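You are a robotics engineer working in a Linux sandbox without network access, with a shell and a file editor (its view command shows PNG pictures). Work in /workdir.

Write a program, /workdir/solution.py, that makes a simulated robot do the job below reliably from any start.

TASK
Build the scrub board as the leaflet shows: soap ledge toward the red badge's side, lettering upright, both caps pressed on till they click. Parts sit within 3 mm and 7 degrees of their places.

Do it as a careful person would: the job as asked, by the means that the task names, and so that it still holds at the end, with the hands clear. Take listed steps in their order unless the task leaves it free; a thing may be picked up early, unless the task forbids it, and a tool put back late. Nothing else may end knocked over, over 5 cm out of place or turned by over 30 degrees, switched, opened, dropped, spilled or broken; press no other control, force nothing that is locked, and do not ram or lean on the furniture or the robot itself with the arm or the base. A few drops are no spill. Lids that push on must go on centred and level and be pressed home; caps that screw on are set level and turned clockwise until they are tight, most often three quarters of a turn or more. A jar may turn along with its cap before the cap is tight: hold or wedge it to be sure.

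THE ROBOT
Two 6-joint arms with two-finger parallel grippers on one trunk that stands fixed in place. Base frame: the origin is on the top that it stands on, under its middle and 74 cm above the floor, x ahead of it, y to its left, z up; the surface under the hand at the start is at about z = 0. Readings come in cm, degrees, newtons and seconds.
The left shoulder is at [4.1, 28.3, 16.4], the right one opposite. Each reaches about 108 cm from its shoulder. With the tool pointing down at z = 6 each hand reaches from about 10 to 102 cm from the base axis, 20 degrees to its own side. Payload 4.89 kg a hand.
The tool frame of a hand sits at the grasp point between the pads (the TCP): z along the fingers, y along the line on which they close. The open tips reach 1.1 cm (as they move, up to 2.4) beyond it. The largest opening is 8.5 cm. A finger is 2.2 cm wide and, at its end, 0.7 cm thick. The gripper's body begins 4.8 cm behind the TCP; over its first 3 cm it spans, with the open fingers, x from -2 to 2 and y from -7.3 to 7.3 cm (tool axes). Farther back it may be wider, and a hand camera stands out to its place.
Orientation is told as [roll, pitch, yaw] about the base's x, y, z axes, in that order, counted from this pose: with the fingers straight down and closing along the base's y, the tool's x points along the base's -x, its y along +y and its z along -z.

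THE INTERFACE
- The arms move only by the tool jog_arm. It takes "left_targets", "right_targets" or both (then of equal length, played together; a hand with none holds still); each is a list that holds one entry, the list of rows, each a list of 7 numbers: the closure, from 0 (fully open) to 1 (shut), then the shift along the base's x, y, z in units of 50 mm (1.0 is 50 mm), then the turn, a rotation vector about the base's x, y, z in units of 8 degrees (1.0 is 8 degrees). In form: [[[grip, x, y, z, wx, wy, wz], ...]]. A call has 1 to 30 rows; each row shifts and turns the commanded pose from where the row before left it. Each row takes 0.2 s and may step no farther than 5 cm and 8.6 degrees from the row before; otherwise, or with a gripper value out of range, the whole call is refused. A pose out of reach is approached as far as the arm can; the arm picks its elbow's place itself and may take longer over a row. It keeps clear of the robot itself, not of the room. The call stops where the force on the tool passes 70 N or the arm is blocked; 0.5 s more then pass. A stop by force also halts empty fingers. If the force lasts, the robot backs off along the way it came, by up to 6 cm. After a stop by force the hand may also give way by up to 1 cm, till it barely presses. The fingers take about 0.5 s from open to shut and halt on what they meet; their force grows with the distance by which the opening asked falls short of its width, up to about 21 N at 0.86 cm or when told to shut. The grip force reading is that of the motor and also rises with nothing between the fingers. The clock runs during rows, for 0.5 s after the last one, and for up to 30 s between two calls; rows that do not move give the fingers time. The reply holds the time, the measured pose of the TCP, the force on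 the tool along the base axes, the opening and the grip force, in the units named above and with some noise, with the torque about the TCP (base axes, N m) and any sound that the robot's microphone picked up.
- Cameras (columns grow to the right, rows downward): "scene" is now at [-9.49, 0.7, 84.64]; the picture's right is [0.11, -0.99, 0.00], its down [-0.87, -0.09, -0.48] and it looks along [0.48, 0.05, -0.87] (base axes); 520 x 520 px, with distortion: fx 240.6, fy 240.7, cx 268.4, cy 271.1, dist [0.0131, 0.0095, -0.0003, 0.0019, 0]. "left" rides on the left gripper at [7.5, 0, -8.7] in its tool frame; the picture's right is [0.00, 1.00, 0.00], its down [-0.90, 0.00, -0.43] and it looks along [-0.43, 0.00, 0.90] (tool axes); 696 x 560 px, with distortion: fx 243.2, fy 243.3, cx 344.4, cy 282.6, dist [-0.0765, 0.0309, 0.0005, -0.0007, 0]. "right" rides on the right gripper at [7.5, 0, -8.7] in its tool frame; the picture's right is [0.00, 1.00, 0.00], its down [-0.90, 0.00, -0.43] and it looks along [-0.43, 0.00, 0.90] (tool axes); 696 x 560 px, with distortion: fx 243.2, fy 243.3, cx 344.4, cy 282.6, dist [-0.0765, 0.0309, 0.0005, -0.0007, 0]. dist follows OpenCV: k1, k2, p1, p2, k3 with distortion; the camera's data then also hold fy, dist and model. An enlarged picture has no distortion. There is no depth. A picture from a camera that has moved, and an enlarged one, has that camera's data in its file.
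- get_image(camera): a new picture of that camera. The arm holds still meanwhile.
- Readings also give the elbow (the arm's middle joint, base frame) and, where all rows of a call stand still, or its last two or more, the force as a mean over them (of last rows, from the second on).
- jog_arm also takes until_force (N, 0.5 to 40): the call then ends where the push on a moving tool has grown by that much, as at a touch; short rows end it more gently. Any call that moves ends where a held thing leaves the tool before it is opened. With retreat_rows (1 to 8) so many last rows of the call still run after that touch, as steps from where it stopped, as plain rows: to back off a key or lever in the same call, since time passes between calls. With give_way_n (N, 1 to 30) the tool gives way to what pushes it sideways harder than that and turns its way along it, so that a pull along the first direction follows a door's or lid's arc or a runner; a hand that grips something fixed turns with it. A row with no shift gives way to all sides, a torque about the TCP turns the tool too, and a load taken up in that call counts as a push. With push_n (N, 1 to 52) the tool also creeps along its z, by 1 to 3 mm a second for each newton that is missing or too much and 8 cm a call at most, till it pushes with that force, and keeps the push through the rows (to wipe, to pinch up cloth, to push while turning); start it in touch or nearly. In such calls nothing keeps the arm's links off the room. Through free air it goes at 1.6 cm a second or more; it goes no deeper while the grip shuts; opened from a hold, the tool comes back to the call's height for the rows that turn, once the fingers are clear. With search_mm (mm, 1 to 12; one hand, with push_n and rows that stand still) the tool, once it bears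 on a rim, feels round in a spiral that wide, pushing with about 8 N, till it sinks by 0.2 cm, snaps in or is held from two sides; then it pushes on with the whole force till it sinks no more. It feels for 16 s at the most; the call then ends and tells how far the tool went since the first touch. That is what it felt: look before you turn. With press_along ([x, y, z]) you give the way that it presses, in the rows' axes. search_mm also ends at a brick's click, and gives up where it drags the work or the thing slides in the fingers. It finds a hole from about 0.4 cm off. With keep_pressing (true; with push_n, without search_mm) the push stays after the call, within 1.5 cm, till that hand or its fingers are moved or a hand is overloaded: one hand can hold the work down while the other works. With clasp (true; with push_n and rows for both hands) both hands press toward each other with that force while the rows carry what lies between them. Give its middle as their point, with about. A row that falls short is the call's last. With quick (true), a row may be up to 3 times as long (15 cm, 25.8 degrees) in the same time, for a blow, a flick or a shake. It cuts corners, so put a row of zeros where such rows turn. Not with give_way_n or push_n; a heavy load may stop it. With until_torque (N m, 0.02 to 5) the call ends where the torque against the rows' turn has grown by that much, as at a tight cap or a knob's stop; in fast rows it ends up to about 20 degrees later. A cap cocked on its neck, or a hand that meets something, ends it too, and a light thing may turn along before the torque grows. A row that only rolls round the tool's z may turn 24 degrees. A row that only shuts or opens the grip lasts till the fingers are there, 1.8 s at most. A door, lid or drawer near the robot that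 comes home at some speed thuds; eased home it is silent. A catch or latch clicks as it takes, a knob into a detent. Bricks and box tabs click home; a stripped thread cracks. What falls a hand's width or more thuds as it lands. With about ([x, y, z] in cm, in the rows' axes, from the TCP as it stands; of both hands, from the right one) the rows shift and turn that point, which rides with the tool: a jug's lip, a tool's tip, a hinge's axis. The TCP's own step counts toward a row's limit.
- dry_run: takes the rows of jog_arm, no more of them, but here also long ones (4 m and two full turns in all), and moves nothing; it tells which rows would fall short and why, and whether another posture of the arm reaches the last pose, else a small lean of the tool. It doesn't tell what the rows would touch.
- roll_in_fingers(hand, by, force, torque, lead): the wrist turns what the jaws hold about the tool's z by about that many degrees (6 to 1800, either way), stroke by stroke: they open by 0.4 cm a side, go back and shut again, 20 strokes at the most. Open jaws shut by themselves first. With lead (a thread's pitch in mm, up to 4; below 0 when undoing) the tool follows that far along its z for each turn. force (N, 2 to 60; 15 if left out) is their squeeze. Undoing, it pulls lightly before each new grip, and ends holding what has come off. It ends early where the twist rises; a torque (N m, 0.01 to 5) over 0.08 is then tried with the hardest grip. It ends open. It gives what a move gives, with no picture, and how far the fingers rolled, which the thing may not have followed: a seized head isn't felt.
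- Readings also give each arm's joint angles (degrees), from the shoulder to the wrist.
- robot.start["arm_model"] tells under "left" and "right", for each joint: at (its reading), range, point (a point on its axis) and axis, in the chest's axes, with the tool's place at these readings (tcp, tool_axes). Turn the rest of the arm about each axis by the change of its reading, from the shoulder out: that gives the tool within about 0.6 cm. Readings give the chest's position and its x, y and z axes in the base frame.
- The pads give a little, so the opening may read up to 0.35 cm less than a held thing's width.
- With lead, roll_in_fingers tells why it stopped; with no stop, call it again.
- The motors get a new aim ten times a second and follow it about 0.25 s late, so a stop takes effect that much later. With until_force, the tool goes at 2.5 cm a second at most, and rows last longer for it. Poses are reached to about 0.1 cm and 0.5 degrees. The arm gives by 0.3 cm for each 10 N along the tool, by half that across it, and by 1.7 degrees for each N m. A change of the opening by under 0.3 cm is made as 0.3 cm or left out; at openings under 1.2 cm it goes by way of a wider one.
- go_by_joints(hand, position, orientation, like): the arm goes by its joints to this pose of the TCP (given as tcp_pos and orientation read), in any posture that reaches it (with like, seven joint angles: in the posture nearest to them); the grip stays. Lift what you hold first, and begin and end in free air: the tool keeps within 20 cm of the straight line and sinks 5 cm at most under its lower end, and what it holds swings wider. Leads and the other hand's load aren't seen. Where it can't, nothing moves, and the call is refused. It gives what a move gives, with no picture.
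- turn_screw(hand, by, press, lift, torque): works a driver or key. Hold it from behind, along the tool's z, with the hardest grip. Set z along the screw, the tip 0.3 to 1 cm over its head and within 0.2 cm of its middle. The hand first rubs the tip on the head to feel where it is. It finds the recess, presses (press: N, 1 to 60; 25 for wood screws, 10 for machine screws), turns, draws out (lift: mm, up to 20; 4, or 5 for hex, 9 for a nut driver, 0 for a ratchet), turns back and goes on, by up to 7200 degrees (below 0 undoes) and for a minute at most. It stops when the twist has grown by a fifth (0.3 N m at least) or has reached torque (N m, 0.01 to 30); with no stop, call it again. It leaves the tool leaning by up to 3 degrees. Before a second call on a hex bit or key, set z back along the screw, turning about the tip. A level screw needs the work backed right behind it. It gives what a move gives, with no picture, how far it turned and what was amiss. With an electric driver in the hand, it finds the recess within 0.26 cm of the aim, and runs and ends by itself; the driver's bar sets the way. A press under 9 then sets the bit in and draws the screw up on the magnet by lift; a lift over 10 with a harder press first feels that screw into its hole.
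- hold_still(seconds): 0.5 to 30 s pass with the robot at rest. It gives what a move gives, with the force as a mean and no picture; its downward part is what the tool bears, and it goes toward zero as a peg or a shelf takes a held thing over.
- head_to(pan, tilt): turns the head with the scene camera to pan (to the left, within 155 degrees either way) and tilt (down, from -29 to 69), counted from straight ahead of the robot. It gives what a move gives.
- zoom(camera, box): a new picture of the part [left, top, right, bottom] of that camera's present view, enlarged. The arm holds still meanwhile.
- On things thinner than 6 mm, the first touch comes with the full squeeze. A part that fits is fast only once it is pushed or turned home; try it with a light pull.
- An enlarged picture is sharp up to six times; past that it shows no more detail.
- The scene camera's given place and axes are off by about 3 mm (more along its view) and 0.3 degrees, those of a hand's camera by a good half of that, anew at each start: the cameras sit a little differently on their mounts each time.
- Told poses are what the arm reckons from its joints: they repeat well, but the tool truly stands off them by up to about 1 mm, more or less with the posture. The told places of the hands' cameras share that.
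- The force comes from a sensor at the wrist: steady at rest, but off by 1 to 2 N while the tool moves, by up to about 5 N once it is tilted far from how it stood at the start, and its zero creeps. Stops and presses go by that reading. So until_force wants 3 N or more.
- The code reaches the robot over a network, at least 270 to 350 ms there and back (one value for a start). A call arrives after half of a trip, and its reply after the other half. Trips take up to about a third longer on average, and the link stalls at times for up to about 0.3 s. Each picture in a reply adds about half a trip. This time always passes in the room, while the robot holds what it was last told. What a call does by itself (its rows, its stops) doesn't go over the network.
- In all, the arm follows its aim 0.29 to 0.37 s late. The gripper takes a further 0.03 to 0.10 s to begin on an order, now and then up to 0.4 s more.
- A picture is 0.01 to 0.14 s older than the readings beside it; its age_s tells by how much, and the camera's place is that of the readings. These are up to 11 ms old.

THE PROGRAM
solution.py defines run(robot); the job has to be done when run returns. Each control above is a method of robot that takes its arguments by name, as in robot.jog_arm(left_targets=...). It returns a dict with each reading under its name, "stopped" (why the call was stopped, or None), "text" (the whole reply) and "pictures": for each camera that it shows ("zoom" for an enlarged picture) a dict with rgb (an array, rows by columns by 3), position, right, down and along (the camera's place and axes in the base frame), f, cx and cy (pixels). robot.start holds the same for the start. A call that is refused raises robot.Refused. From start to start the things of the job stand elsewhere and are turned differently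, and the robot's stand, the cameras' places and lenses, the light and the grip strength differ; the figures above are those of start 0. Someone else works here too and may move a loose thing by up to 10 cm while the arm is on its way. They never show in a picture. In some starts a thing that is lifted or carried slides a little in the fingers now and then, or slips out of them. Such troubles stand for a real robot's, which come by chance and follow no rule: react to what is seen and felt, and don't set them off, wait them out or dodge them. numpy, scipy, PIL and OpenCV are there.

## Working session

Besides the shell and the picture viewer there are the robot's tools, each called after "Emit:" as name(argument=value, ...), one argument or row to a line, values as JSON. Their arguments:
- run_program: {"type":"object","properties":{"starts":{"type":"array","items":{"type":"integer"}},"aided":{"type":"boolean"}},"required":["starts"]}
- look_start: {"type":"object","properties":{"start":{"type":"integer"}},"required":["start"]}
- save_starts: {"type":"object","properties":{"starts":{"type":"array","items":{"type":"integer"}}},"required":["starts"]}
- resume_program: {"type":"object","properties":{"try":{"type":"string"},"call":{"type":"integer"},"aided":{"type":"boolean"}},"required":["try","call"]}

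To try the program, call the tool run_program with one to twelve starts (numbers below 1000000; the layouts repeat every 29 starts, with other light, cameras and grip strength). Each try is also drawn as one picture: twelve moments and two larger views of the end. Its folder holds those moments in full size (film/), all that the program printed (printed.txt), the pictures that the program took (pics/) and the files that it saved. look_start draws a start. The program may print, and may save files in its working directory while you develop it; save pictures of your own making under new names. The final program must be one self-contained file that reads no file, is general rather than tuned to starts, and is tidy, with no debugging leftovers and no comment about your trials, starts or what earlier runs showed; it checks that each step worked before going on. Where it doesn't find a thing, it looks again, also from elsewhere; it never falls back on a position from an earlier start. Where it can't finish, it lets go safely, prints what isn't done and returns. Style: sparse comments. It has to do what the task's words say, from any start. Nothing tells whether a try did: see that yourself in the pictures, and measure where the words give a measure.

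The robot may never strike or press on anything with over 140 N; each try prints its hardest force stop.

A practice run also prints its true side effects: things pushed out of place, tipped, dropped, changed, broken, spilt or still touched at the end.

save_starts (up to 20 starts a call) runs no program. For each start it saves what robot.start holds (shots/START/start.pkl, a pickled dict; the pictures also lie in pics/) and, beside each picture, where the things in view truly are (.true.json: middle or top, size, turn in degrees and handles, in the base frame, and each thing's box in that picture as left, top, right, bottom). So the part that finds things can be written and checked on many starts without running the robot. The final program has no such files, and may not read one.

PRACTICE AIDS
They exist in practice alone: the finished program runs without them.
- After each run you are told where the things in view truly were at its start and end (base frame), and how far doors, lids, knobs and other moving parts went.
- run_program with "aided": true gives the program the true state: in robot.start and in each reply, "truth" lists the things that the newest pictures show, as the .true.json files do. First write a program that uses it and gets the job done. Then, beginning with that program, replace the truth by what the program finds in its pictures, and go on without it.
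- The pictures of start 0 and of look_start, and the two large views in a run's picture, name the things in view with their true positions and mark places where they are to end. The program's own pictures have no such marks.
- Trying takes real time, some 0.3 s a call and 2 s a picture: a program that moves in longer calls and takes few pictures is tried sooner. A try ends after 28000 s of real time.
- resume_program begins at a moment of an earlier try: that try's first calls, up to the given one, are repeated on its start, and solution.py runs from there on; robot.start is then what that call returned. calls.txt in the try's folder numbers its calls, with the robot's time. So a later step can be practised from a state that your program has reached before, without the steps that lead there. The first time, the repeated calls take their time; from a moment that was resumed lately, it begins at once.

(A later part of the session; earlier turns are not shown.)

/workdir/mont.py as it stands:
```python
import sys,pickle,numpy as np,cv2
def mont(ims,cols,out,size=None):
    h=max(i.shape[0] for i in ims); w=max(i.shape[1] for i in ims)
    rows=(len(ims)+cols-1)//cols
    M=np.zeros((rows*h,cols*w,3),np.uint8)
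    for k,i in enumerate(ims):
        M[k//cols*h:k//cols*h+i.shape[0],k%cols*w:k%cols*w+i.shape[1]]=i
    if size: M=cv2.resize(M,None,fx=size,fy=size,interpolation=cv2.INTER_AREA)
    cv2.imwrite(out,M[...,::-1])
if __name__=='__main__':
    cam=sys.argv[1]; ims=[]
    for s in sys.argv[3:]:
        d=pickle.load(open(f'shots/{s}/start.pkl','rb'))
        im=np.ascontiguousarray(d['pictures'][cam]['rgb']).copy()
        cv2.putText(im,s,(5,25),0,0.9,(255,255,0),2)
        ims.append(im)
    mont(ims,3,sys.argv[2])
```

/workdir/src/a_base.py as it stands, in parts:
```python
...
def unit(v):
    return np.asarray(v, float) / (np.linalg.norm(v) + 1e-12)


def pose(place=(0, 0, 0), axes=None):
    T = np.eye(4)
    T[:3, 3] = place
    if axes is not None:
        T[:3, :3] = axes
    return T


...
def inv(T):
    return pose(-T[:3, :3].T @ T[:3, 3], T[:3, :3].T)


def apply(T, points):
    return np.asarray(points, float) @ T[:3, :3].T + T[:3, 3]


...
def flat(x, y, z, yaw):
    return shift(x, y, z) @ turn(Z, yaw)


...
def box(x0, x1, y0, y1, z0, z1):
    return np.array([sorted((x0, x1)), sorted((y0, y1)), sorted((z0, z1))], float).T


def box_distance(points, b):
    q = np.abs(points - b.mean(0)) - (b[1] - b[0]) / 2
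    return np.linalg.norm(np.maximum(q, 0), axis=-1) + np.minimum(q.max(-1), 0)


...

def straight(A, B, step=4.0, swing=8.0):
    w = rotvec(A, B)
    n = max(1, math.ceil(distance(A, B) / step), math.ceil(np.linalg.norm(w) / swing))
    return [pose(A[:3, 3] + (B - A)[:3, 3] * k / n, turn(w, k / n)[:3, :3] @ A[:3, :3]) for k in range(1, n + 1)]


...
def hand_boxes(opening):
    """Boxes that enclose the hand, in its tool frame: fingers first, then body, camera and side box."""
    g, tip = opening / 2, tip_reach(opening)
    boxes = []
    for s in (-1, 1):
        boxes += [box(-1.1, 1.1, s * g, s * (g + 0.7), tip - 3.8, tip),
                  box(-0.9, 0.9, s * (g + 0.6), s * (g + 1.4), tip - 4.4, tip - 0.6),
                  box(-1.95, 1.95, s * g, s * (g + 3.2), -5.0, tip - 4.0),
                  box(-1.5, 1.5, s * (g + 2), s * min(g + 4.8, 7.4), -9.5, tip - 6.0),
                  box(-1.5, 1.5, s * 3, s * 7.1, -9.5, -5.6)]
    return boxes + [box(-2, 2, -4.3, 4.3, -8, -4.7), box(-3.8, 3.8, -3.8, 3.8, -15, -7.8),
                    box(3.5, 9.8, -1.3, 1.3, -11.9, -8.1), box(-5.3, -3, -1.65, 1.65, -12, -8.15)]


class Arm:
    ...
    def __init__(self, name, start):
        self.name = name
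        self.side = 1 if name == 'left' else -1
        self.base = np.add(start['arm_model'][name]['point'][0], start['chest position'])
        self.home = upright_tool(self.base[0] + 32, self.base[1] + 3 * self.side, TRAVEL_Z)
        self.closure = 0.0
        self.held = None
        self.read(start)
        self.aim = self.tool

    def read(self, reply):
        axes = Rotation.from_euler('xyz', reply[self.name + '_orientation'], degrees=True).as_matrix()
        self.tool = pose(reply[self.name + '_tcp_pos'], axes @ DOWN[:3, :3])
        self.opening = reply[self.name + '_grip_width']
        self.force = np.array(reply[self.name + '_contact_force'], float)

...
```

View /workdir/tmp/a.png

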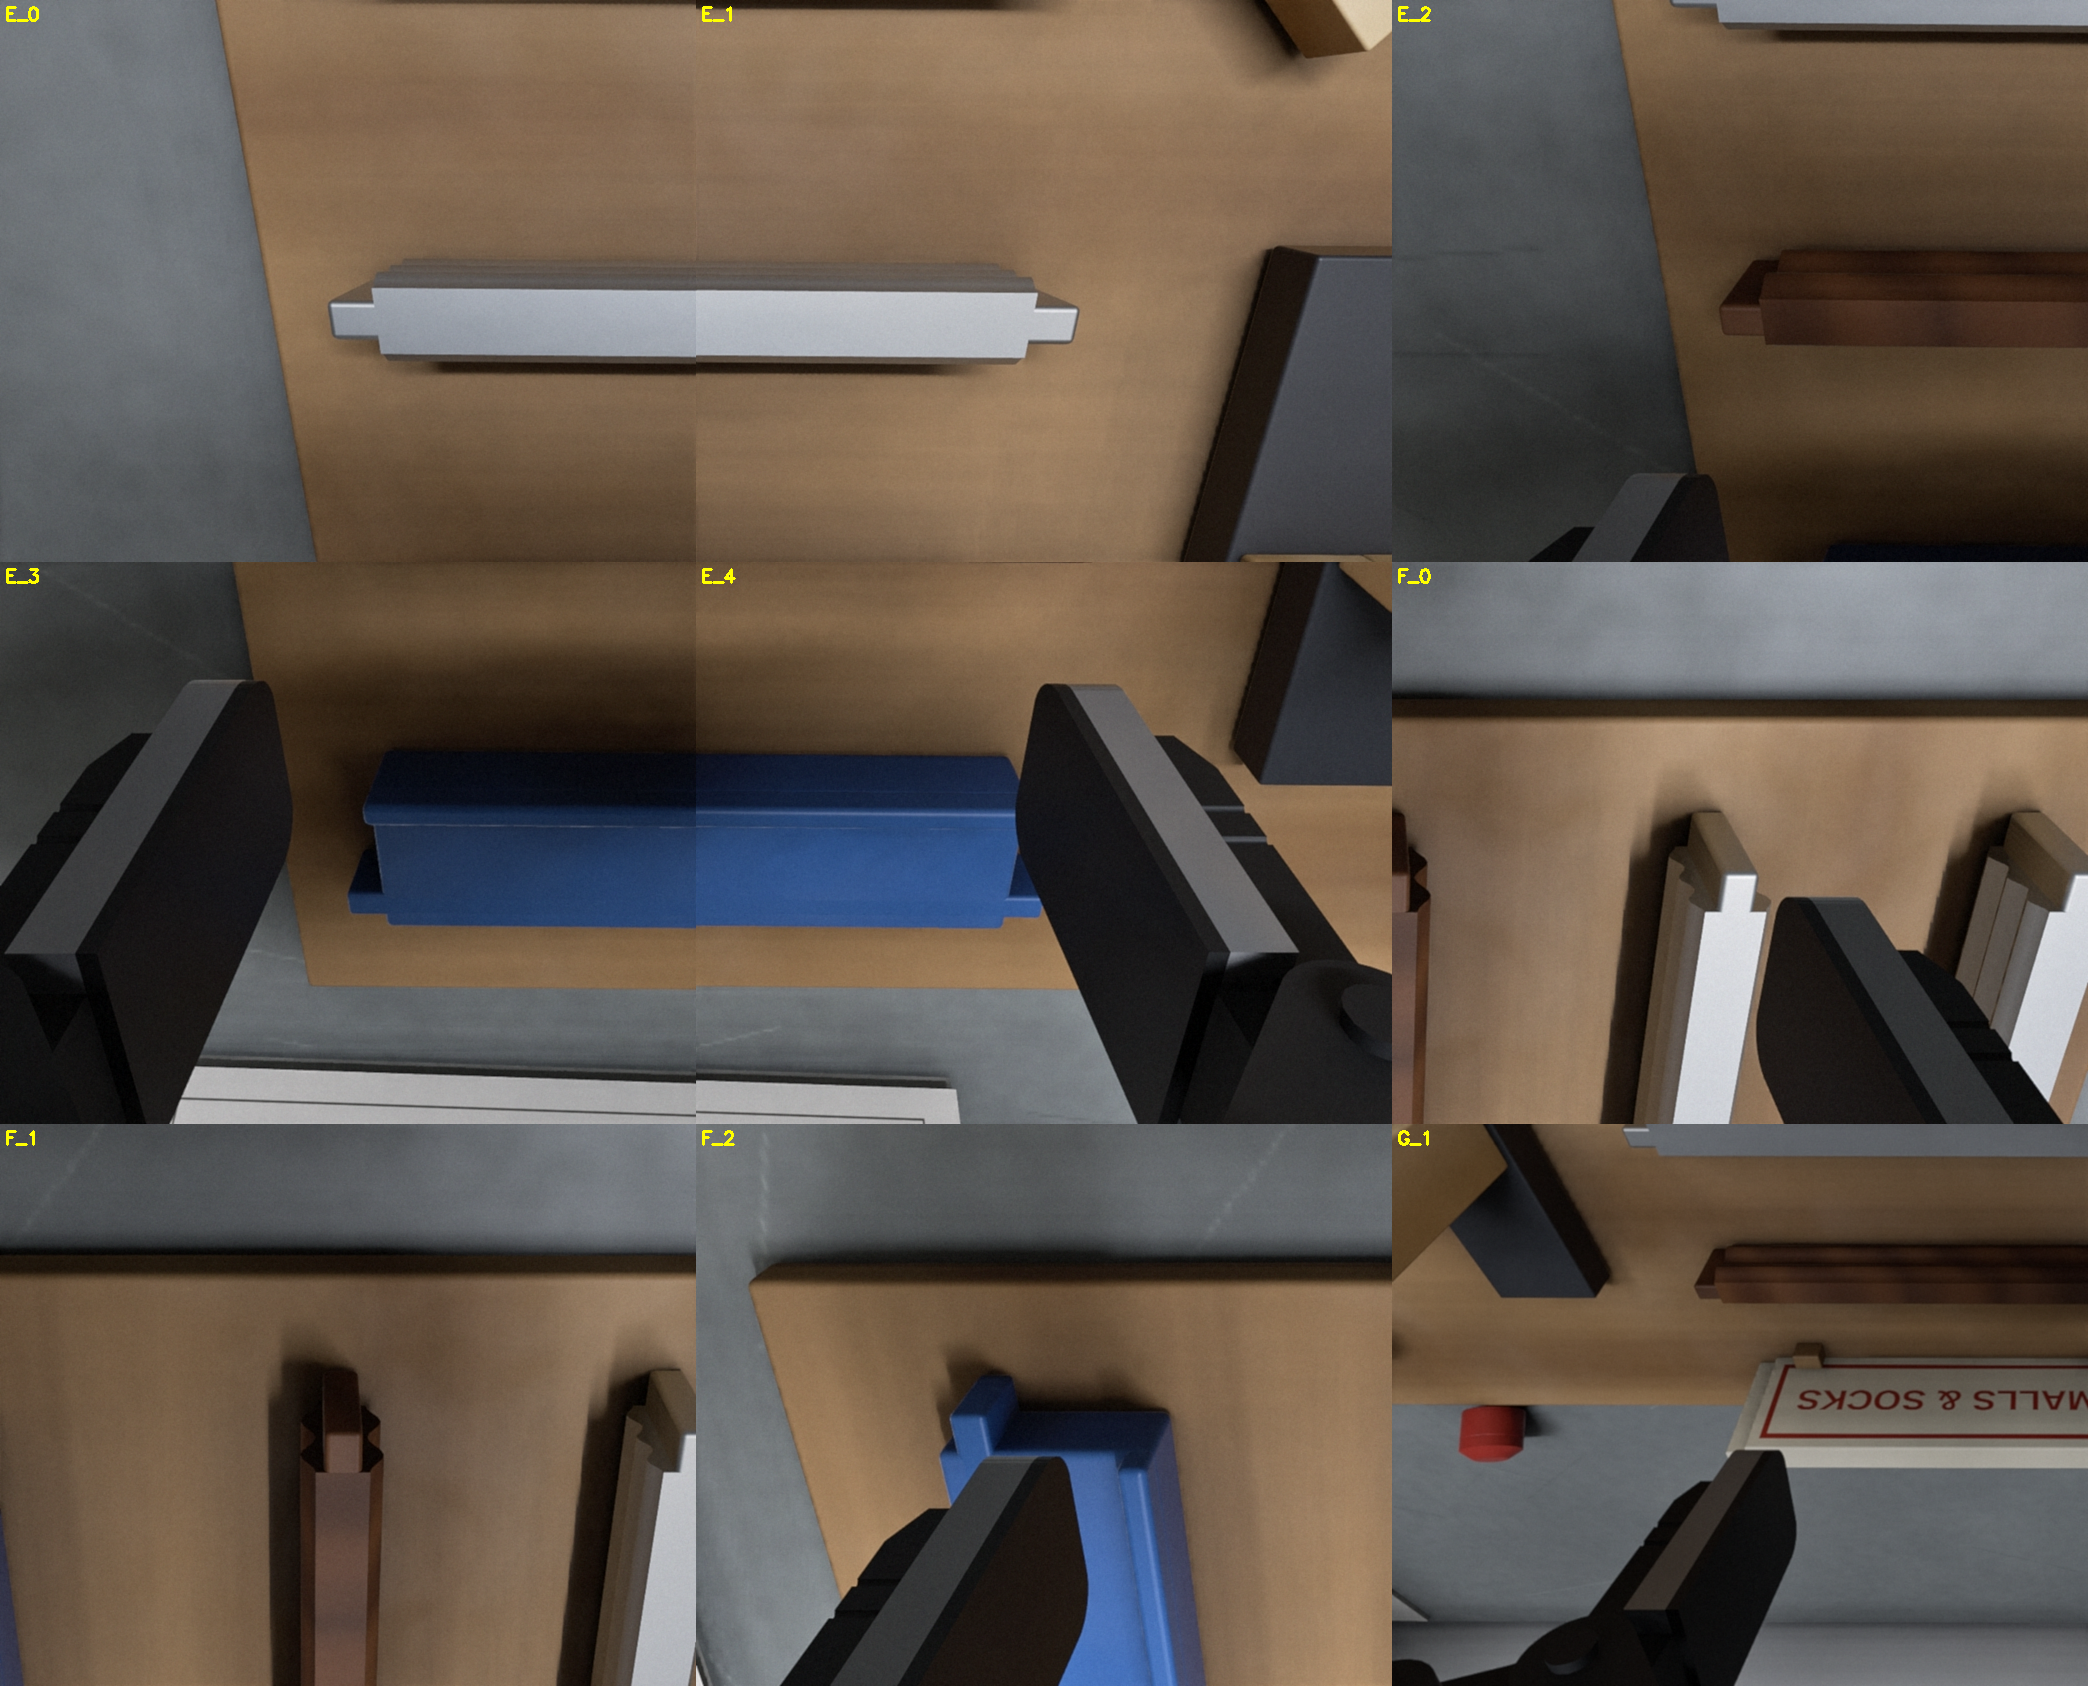

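```bash
cd /workdir && python - <<'E'
import re
s=open('src/a_base.py').read()
old=s[s.index('def box_distance'):s.index('def straight')]
new='''def box_distance(points, boxes):
    """Signed distance of each point from the nearest box."""
    q = np.abs(points[:, None] - boxes.mean(1)) - (boxes[:, 1] - boxes[:, 0]) / 2
    return (np.linalg.norm(np.maximum(q, 0), axis=-1) + np.minimum(q.max(-1), 0)).min(1)


def box_surface(b, step):
    grids = [np.linspace(lo, hi, max(2, math.ceil((hi - lo) / step) + 1)) for lo, hi in b.T]
    points = np.stack(np.meshgrid(*grids, indexing='ij'), -1).reshape(-1, 3)
    return points[box_distance(points, b[None]) > -1e-6]


def hidden_by(points, eye, boxes, grow):
    """Which points the boxes hide from the eye."""
    d = (eye - points + 1e-9)[:, None]
    t0, t1 = (boxes[:, 0] - grow - points[:, None]) / d, (boxes[:, 1] + grow - points[:, None]) / d
    near, far = np.minimum(t0, t1).max(-1), np.maximum(t0, t1).min(-1)
    return ((near < far) & (far > 0) & (near < 1)).any(1)


def grid(xs, ys, zs):
    return np.stack(np.meshgrid(xs, ys, zs, indexing='ij'), -1).reshape(-1, 3).astype(float)


'''
s=s.replace(old,new)
s=s.replace('''    return boxes + [box(-2, 2, -4.3, 4.3, -8, -4.7), box(-3.8, 3.8, -3.8, 3.8, -15, -7.8),
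                    box(3.5, 9.8, -1.3, 1.3, -11.9, -8.1), box(-5.3, -3, -1.65, 1.65, -12, -8.15)]''','''    return np.array(boxes + [box(-2, 2, -4.3, 4.3, -8, -4.7), box(-3.8, 3.8, -3.8, 3.8, -15, -7.8),
                             box(-5.3, -3, -1.65, 1.65, -12, -8.15), box(3.5, 9.8, -1.3, 1.3, -11.9, -8.1)])''')
open('src/a_base.py','w').write(s)
E
cat > src/b_shapes.py <<'E'


# ---------------------------------------------------------------- shapes

def edge(p, q, first, second, sharp=True, step=0.6, least=3):
    """Points along an edge: place, direction, the normals of its two faces, and whether it is sharp."""
    p, q = np.array(p, float), np.array(q, float)
    n = int(np.clip(np.linalg.norm(q - p) / step, least, 24))
    places = p + np.outer((np.arange(n) + 0.5) / n, q - p)
    return np.hstack([places, np.tile([*unit(q - p), *first, *second, sharp], (n, 1))])


def box_edges(boxes):
    edges = []
    for b, k, i, j in itertools.product(boxes, range(3), (0, 1), (0, 1)):
        a, c = (k + 1) % 3, (k + 2) % 3
        p, q = b.copy()
        p[a] = q[a] = b[i, a]
        p[c] = q[c] = b[j, c]
        first, second = np.eye(3)[a] * (2 * i - 1), np.eye(3)[c] * (2 * j - 1)
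        e = edge(p, q, first, second)
        beside = [box_distance(e[:, :3] + 0.02 * d, boxes) for d in (first - second, second - first)]
        edges.append(e[np.minimum(*beside) > 0])
    return np.vstack(edges)


def painted(corners, normal):
    return np.vstack([edge(p, q, normal, normal) for p, q in zip(corners, np.roll(corners, -1, 0))])


def turned(profile, x=0.0, sharp=True, n=24):
    """Edges of a round body about z, from its outline as (radius, z) going up."""
    edges = []
    slopes = [unit((b[1] - a[1], a[0] - b[0])) for a, b in zip(profile, profile[1:])]
    for a in np.arange(n) * 2 * np.pi / n:
        out, before, after = (np.array([math.cos(t), math.sin(t), 0]) for t in a + np.array([0, -1, 1]) * np.pi / n)
        points = [x * X + r * out + z * Z for r, z in profile]
        for k, (s, c) in enumerate(slopes):
            if s > 0.1:
                edges.append(edge(*points[k:k + 2], s * before + c * Z, s * after + c * Z, False, 0.3, 2))
            if k:
                below = slopes[k - 1][0] * out + slopes[k - 1][1] * Z
                edges.append([[*points[k], *np.cross(Z, out), *below, *(s * out + c * Z), sharp]])
    return np.vstack(edges)


class Shape:
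    """Boxes that enclose a thing, and the edges by which it is found. x is its length and z its up."""

    def __init__(self, boxes, edges=None, marks=(), round_boxes=()):
        self.solid = np.array(boxes)
        self.edges = np.vstack([box_edges(self.solid) if edges is None else edges, *marks])
        self.boxes = np.array(list(boxes) + list(round_boxes))
        self.bounds = np.array([self.boxes[:, 0].min(0), self.boxes[:, 1].max(0)])


def centred(x, y, z):
    return box(-x, x, -y, y, -z, z)


def slat_shape(face=0.5, rib=0.67, body=7.3, tenon=0.25, crest=0.65):
    return Shape([centred(8, tenon, 1), centred(body, face, 1), centred(body, crest, rib)])


def frame_shape(lip=7.4, groove=8.12, outer=10.2, deep=1.2, slot=0.35, bar=3.6, under=1.2, bar_deep=1.2, top=23.6, dowel=9.2,
                foot_in=7.2, foot=1.2, badge=2.95, b0=1.8, b1=3.0):
    boxes, dowels, marks = [box(-groove, groove, -bar_deep, bar_deep, under, bar)], [], []
    for s in (-1, 1):
        boxes += [box(s * groove, s * outer, -deep, deep, foot, top), box(s * foot_in, s * 10.4, -6.2, 6.2, 0, foot)]
        boxes += [box(s * lip, s * groove, t * slot, t * deep, foot, top) for t in (-1, 1)]
        dowels.append(box(s * dowel - 0.5, s * dowel + 0.5, -0.5, 0.5, top, 26.2))
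        marks.append(turned([(0.5, top), (0.5, 25.95), (0.375, 26.2), (0, 26.2)], s * dowel, False))
    return Shape(boxes, marks=marks, round_boxes=dowels)


def ledge_shape(back=0.6, top=0.8, lip=0.4, body=7.3, tenon=0.25):
    return Shape([box(-8, 8, -tenon, tenon, -0.8, top), box(-body, body, back - 3.6, back, -0.8, top),
                  box(-body, body, back - 3.6, back - 3.6 + lip, -0.8, 1.1)])


def panel_shape(body=7.3, tenon=0.25):
    return Shape([centred(8, tenon, 2.2), centred(body, 0.6, 2.2)])


def rail_shape(dowel=9.2, hole=0.575):
    holes = [turned([(hole + 0.1, 0.7), (hole, 0.7), (0, 0.7)], s * dowel, n=16) for s in (-1, 1)]
    flipped = [h * np.append(np.tile([1, 1, -1], 4), 1) for h in holes]
    return Shape([centred(10.8, 1.5, 0.7)], marks=holes + flipped)


def cap_shape(shoulder=0.55, top=0.5):
    outline = turned([(0, -1.05), (1.1, -1.05), (1.1, shoulder), (top, 1.05), (0, 1.05)], sharp=False, n=32)
    return Shape([centred(0.3, 0.3, 0.3)], outline, round_boxes=[centred(1.1, 1.1, 1.05)])


SHAPES = {'zinc': slat_shape(), 'wood': slat_shape(0.45, 0.5), 'ledge': ledge_shape(), 'panel': panel_shape(),
          'rail': rail_shape(), 'cap': cap_shape(), 'frame': frame_shape(),
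          'board': Shape([box(-32, 32, -13.5, 13.5, 0, 0.9)])}


class Thing:
    def __init__(self, kind, T):
        self.kind, self.T, self.shape = kind, T, SHAPES[kind]
        self.score = 0.0

    @property
    def place(self):
        return self.T[:3, 3]
E
cat > src/c_vision.py <<'E'


# ---------------------------------------------------------------- pictures

class View:
    """A picture of a hand's camera, with what the robot itself hides in it."""

    def __init__(self, picture, tool, opening, spheres, offset):
        self.rgb = np.asarray(picture['rgb'])
        self.log = cv2.GaussianBlur(np.log(self.rgb.astype(np.float32) + 16), (0, 0), 0.6)
        self.axes = np.column_stack([picture[k] for k in ('right', 'down', 'along')])
        self.eye = picture['position'] + tool[:3, :3] @ offset
        self.focal = np.array([picture['f'], picture.get('fy', picture['f'])])
        self.middle = np.array([picture['cx'], picture['cy']])
        self.lens = picture.get('dist', np.zeros(5))
        self.tool, self.hand, self.spheres = tool, hand_boxes(opening)[:-1], spheres

    def project(self, points):
        p = (points - self.eye) @ self.axes
        x, y = np.clip(p[:, :2] / np.maximum(p[:, 2:], 0.01), -3, 3).T
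        k1, k2, p1, p2, k3 = self.lens
        r = np.minimum(x * x + y * y, 3.5)
        s = 1 + r * (k1 + r * (k2 + r * k3))
        return self.middle + self.focal * np.column_stack([x * s + 2 * p1 * x * y + p2 * (r + 2 * x * x),
                                                           y * s + 2 * p2 * x * y + p1 * (r + 2 * y * y)])

    def sees(self, points, things=(), hand=0.05):
        pixels = self.project(points)
        seen = ((pixels > 3) & (pixels < np.array(self.rgb.shape[1::-1]) - 4)).all(1)
        seen &= (points - self.eye) @ self.axes[:, 2] > 1
        blockers = [(t.T, t.shape.boxes, 0.05) for t in things]
        for T, boxes, grow in blockers + ([] if hand is None else [(self.tool, self.hand, hand)]):
            back = inv(T)
            seen[seen] = ~hidden_by(apply(back, points[seen]), apply(back, self.eye), boxes, grow)
        rays, centres = points[seen] - self.eye, self.spheres[:, :3] - self.eye
        lengths = np.linalg.norm(rays, axis=1, keepdims=True)
        along = rays @ centres.T / lengths
        seen[seen] = ~((along > 0) & (along < lengths) & ((centres ** 2).sum(1) - along ** 2 < self.spheres[:, 3] ** 2)).any(1)
        return seen


def sample(image, pixels):
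    maps = pixels.astype(np.float32).reshape(len(pixels), -1, 2)
    return cv2.remap(image, maps, None, cv2.INTER_LINEAR, borderMode=cv2.BORDER_REPLICATE).reshape(*pixels.shape[:-1], -1)


def visible_edges(shape, T, view, things, hand):
    e, eye = shape.edges, apply(inv(T), view.eye)
    rays = eye - e[:, :3]
    rays /= np.linalg.norm(rays, axis=1, keepdims=True)
    first, second = (rays * e[:, 6:9]).sum(1) > 0, (rays * e[:, 9:12]).sum(1) > 0
    e = e[((first != second) | (first & (e[:, 12] > 0))) & (np.abs((rays * e[:, 3:6]).sum(1)) < 0.97)]
    e = e[~hidden_by(e[:, :3], eye, shape.solid, -0.02)]
    return e[view.sees(apply(T, e[:, :3]), things, hand)]


def edge_slopes(view, T, edges, reach):
    """Per edge point: how its picture moves with the pose, and the picture's slope across it."""
    points = apply(T, edges[:, :3])
    pixels = view.project(points)
    along = view.project(points + 0.02 * edges[:, 3:6] @ T[:3, :3].T) - pixels
    along /= np.linalg.norm(along, axis=1, keepdims=True) + 1e-12
    across = along[:, ::-1] * (1, -1)
    moves = np.column_stack([((view.project(points + 0.01 * a) - pixels) * across).sum(1) * 100 for a in T[:3, :3].T])
    jacobian = np.hstack([moves, np.cross(edges[:, :3], moves) * np.pi / 180])
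    spread = np.clip(np.linalg.norm(jacobian * reach, axis=1), 1.0, 25)
    steps = np.arange(-math.ceil(2 * spread.max()) - 2, math.ceil(2 * spread.max()) + 3)
    spots = pixels[:, None] + steps[:, None] * across[:, None]
    profile = sum(sample(view.log, spots + k * along[:, None]) for k in (-1.2, 0, 1.2)) / 3
    slope = np.linalg.norm(profile[:, 2:] - profile[:, :-2], axis=2) / 2
    return jacobian, spread, steps[2:-2], slope


def edge_offsets(view, T, edges, reach):
    """The offset in pixels of the likeliest edge near each edge point, and its strength."""
    jacobian, spread, steps, slope = edge_slopes(view, T, edges, reach)
    before, here, after = slope[:, :-2], slope[:, 1:-1], slope[:, 2:]
    strength = np.where((here >= before) & (here > after), here ** 2 / (here ** 2 + 0.05 ** 2), 0)
    offset = steps + 0.5 * (before - after) / np.minimum(before - 2 * here + after, -1e-6) * (strength > 0)
    best = (strength * np.exp(-0.5 * (offset / spread[:, None]) ** 2)).argmax(1)
    rows = np.arange(len(best))
    return jacobian, spread, offset[rows, best], strength[rows, best]


def nudge(change):
    return pose(change[:3], Rotation.from_rotvec(change[3:], degrees=True).as_matrix())


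def fit(thing, views, doubt, things=(), hand=0.05):
    """Moves the thing's edges onto those in the views. doubt: how far off it may be, along and about its axes."""
    doubt, start, change = np.array(doubt, float), thing.T, np.zeros(6)
    T = start
    for k, share in enumerate((1, 0.7, 0.5, 0.35, 0.2, 0.1, 0.05, 0)):
        if k in (0, 2, 5):
            seen = [(v, visible_edges(thing.shape, T, v, things, hand)) for v in views]
            seen = [(v, e) for v, e in seen if len(e) > 5]
        if not seen:
            return Thing(thing.kind, start)
        found = [edge_offsets(v, T, e, share * doubt) for v, e in seen]
        jacobian, spread, offset, strength = (np.concatenate(a) for a in zip(*found))
        step = np.zeros(6)
        for tight in (1, 0.6, 0.4):
            weight = strength / ((tight * spread) ** 2 + (offset - jacobian @ step) ** 2) / 4
            normal = jacobian.T @ (jacobian * weight[:, None]) + np.diag(doubt ** -2.0)
            step = np.linalg.solve(normal, jacobian.T @ (weight * offset) - change / doubt ** 2)
        change += step
        T = start @ nudge(change)
    result = Thing(thing.kind, T)
    result.score = float(np.mean(strength * np.exp(-0.5 * ((offset - jacobian @ step) / 0.7) ** 2)))
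    result.count = len(strength)
    return result
E
cat > dev/v.py <<'E'
import pickle,glob,time,sys,json
src=''.join(open(f).read() for f in sorted(glob.glob('/workdir/src/[a-x]_*.py')))
exec(compile(src,'src','exec'))
np.set_printoptions(precision=2,suppress=True,linewidth=170)
from mont import mont
NOS=np.zeros((0,4))
MOUNT=pose((7.5,0,-8.8),np.column_stack([[0,1,0],[-0.9026,0,-0.4305],[-0.4305,0,0.9026]]))
def load(f,opening=8.5,off=np.zeros(3),toolfrom=None):
    p=pickle.load(open(f+'.pkl','rb')); q=p if toolfrom is None else pickle.load(open(toolfrom+'.pkl','rb'))
    C=pose(q['position'],np.column_stack([q['right'],q['down'],q['along']]))
    return View(p,C@inv(MOUNT),opening,NOS,off)
def overlay(v,things,scale=1,others=(),hand=0.05,crop=None):
    im=cv2.resize(v.rgb,None,fx=scale,fy=scale,interpolation=cv2.INTER_CUBIC) if scale!=1 else v.rgb.copy()
    allp=[]
    for t in things:
        e=visible_edges(t.shape,t.T,v,others,hand)
        if not len(e): continue
        P=(v.project(apply(t.T,e[:,:3]))+0.5)*scale-0.5; allp.append(P)
        for p in P: cv2.circle(im,tuple(np.round(p*16).astype(int)),int(16*1.2),(0,255,0),-1,cv2.LINE_AA,4)
    if crop and allp:
        P=np.vstack(allp); a=np.maximum(P.min(0)-crop,0).astype(int); b=(P.max(0)+crop).astype(int); im=im[a[1]:b[1],a[0]:b[0]]
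    return np.ascontiguousarray(im)
def show(T): return '(%.2f %.2f %.2f) ypr %s'%(*T[:3,3],Rotation.from_matrix(T[:3,:3]).as_euler('ZYX',degrees=True))
E
cat > tmp/t1.py <<'E'
exec(open('dev/v.py').read())
R='runs/005_start0/'
for n in 'ABCDEFG':
    v=load(R+n); print(n,show(v.tool))
p=pickle.load(open(R+'B_0.pkl','rb')); print({k:x for k,x in p.items() if k!='rgb'})
p=pickle.load(open(R+'B.pkl','rb')); print({k:x for k,x in p.items() if k!='rgb'})
names=['B','B_0','B_1','B_2','B_3','C','C_0','C_1','C_2','D','D_0','D_1','D_2','D_3','D_4']
views=[load(R+n,toolfrom=R+n[0]) for n in names]
t=time.time()
f=fit(Thing('frame',flat(37.1,3,0.9,-90)),views,[.2,.2,.2,.3,.3,.3]); print(show(f.T),f.score,time.time()-t)
mont([overlay(v,[f]) for v in views[:9]],3,'tmp/a.png')
mont([overlay(v,[f]) for v in views[9:]],3,'tmp/b.png')
E
python tmp/t1.py
```

```text
A (44.02 -33.02 40.04) ypr [179.92  35.13 179.7 ]
B (39.12 -3.05 34.00) ypr [179.88   0.01 179.68]
C (37.10 2.97 36.07) ypr [-89.81  -0.25 179.87]
D (21.96 3.05 23.98) ypr [ 179.91   39.77 -179.87]
E (36.06 -20.08 12.01) ypr [-179.78   -0.18 -179.69]
F (38.14 -30.00 9.95) ypr [ -90.1    -0.25 -179.97]
G (37.98 28.07 13.96) ypr [ 179.98   20.06 -179.92]
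{'position': array([31.61, -3.09, 42.8 ]), 'right': array([0.  , 1.  , 0.01]), 'down': array([ 0.9 , -0.  ,  0.43]), 'along': array([ 0.43,  0.  , -0.9 ]), 'f': 947.0, 'cx': 511.2, 'cy': 428.7, 'age_s': 0.045}
{'position': array([31.62, -3.08, 42.8 ]), 'right': array([0.  , 1.  , 0.01]), 'down': array([ 0.9 , -0.  ,  0.43]), 'along': array([ 0.43,  0.  , -0.9 ]), 'f': 243.2, 'cx': 344.4, 'cy': 282.6, 'fy': 243.3, 'dist': array([-0.08,  0.03,  0.  , -0.  ,  0.  ]), 'model': 'radial', 'age_s': 0.041}
(37.49 2.92 1.13) ypr [-90.01  -0.07   0.49] 0.422855952514161 0.15515494346618652
```

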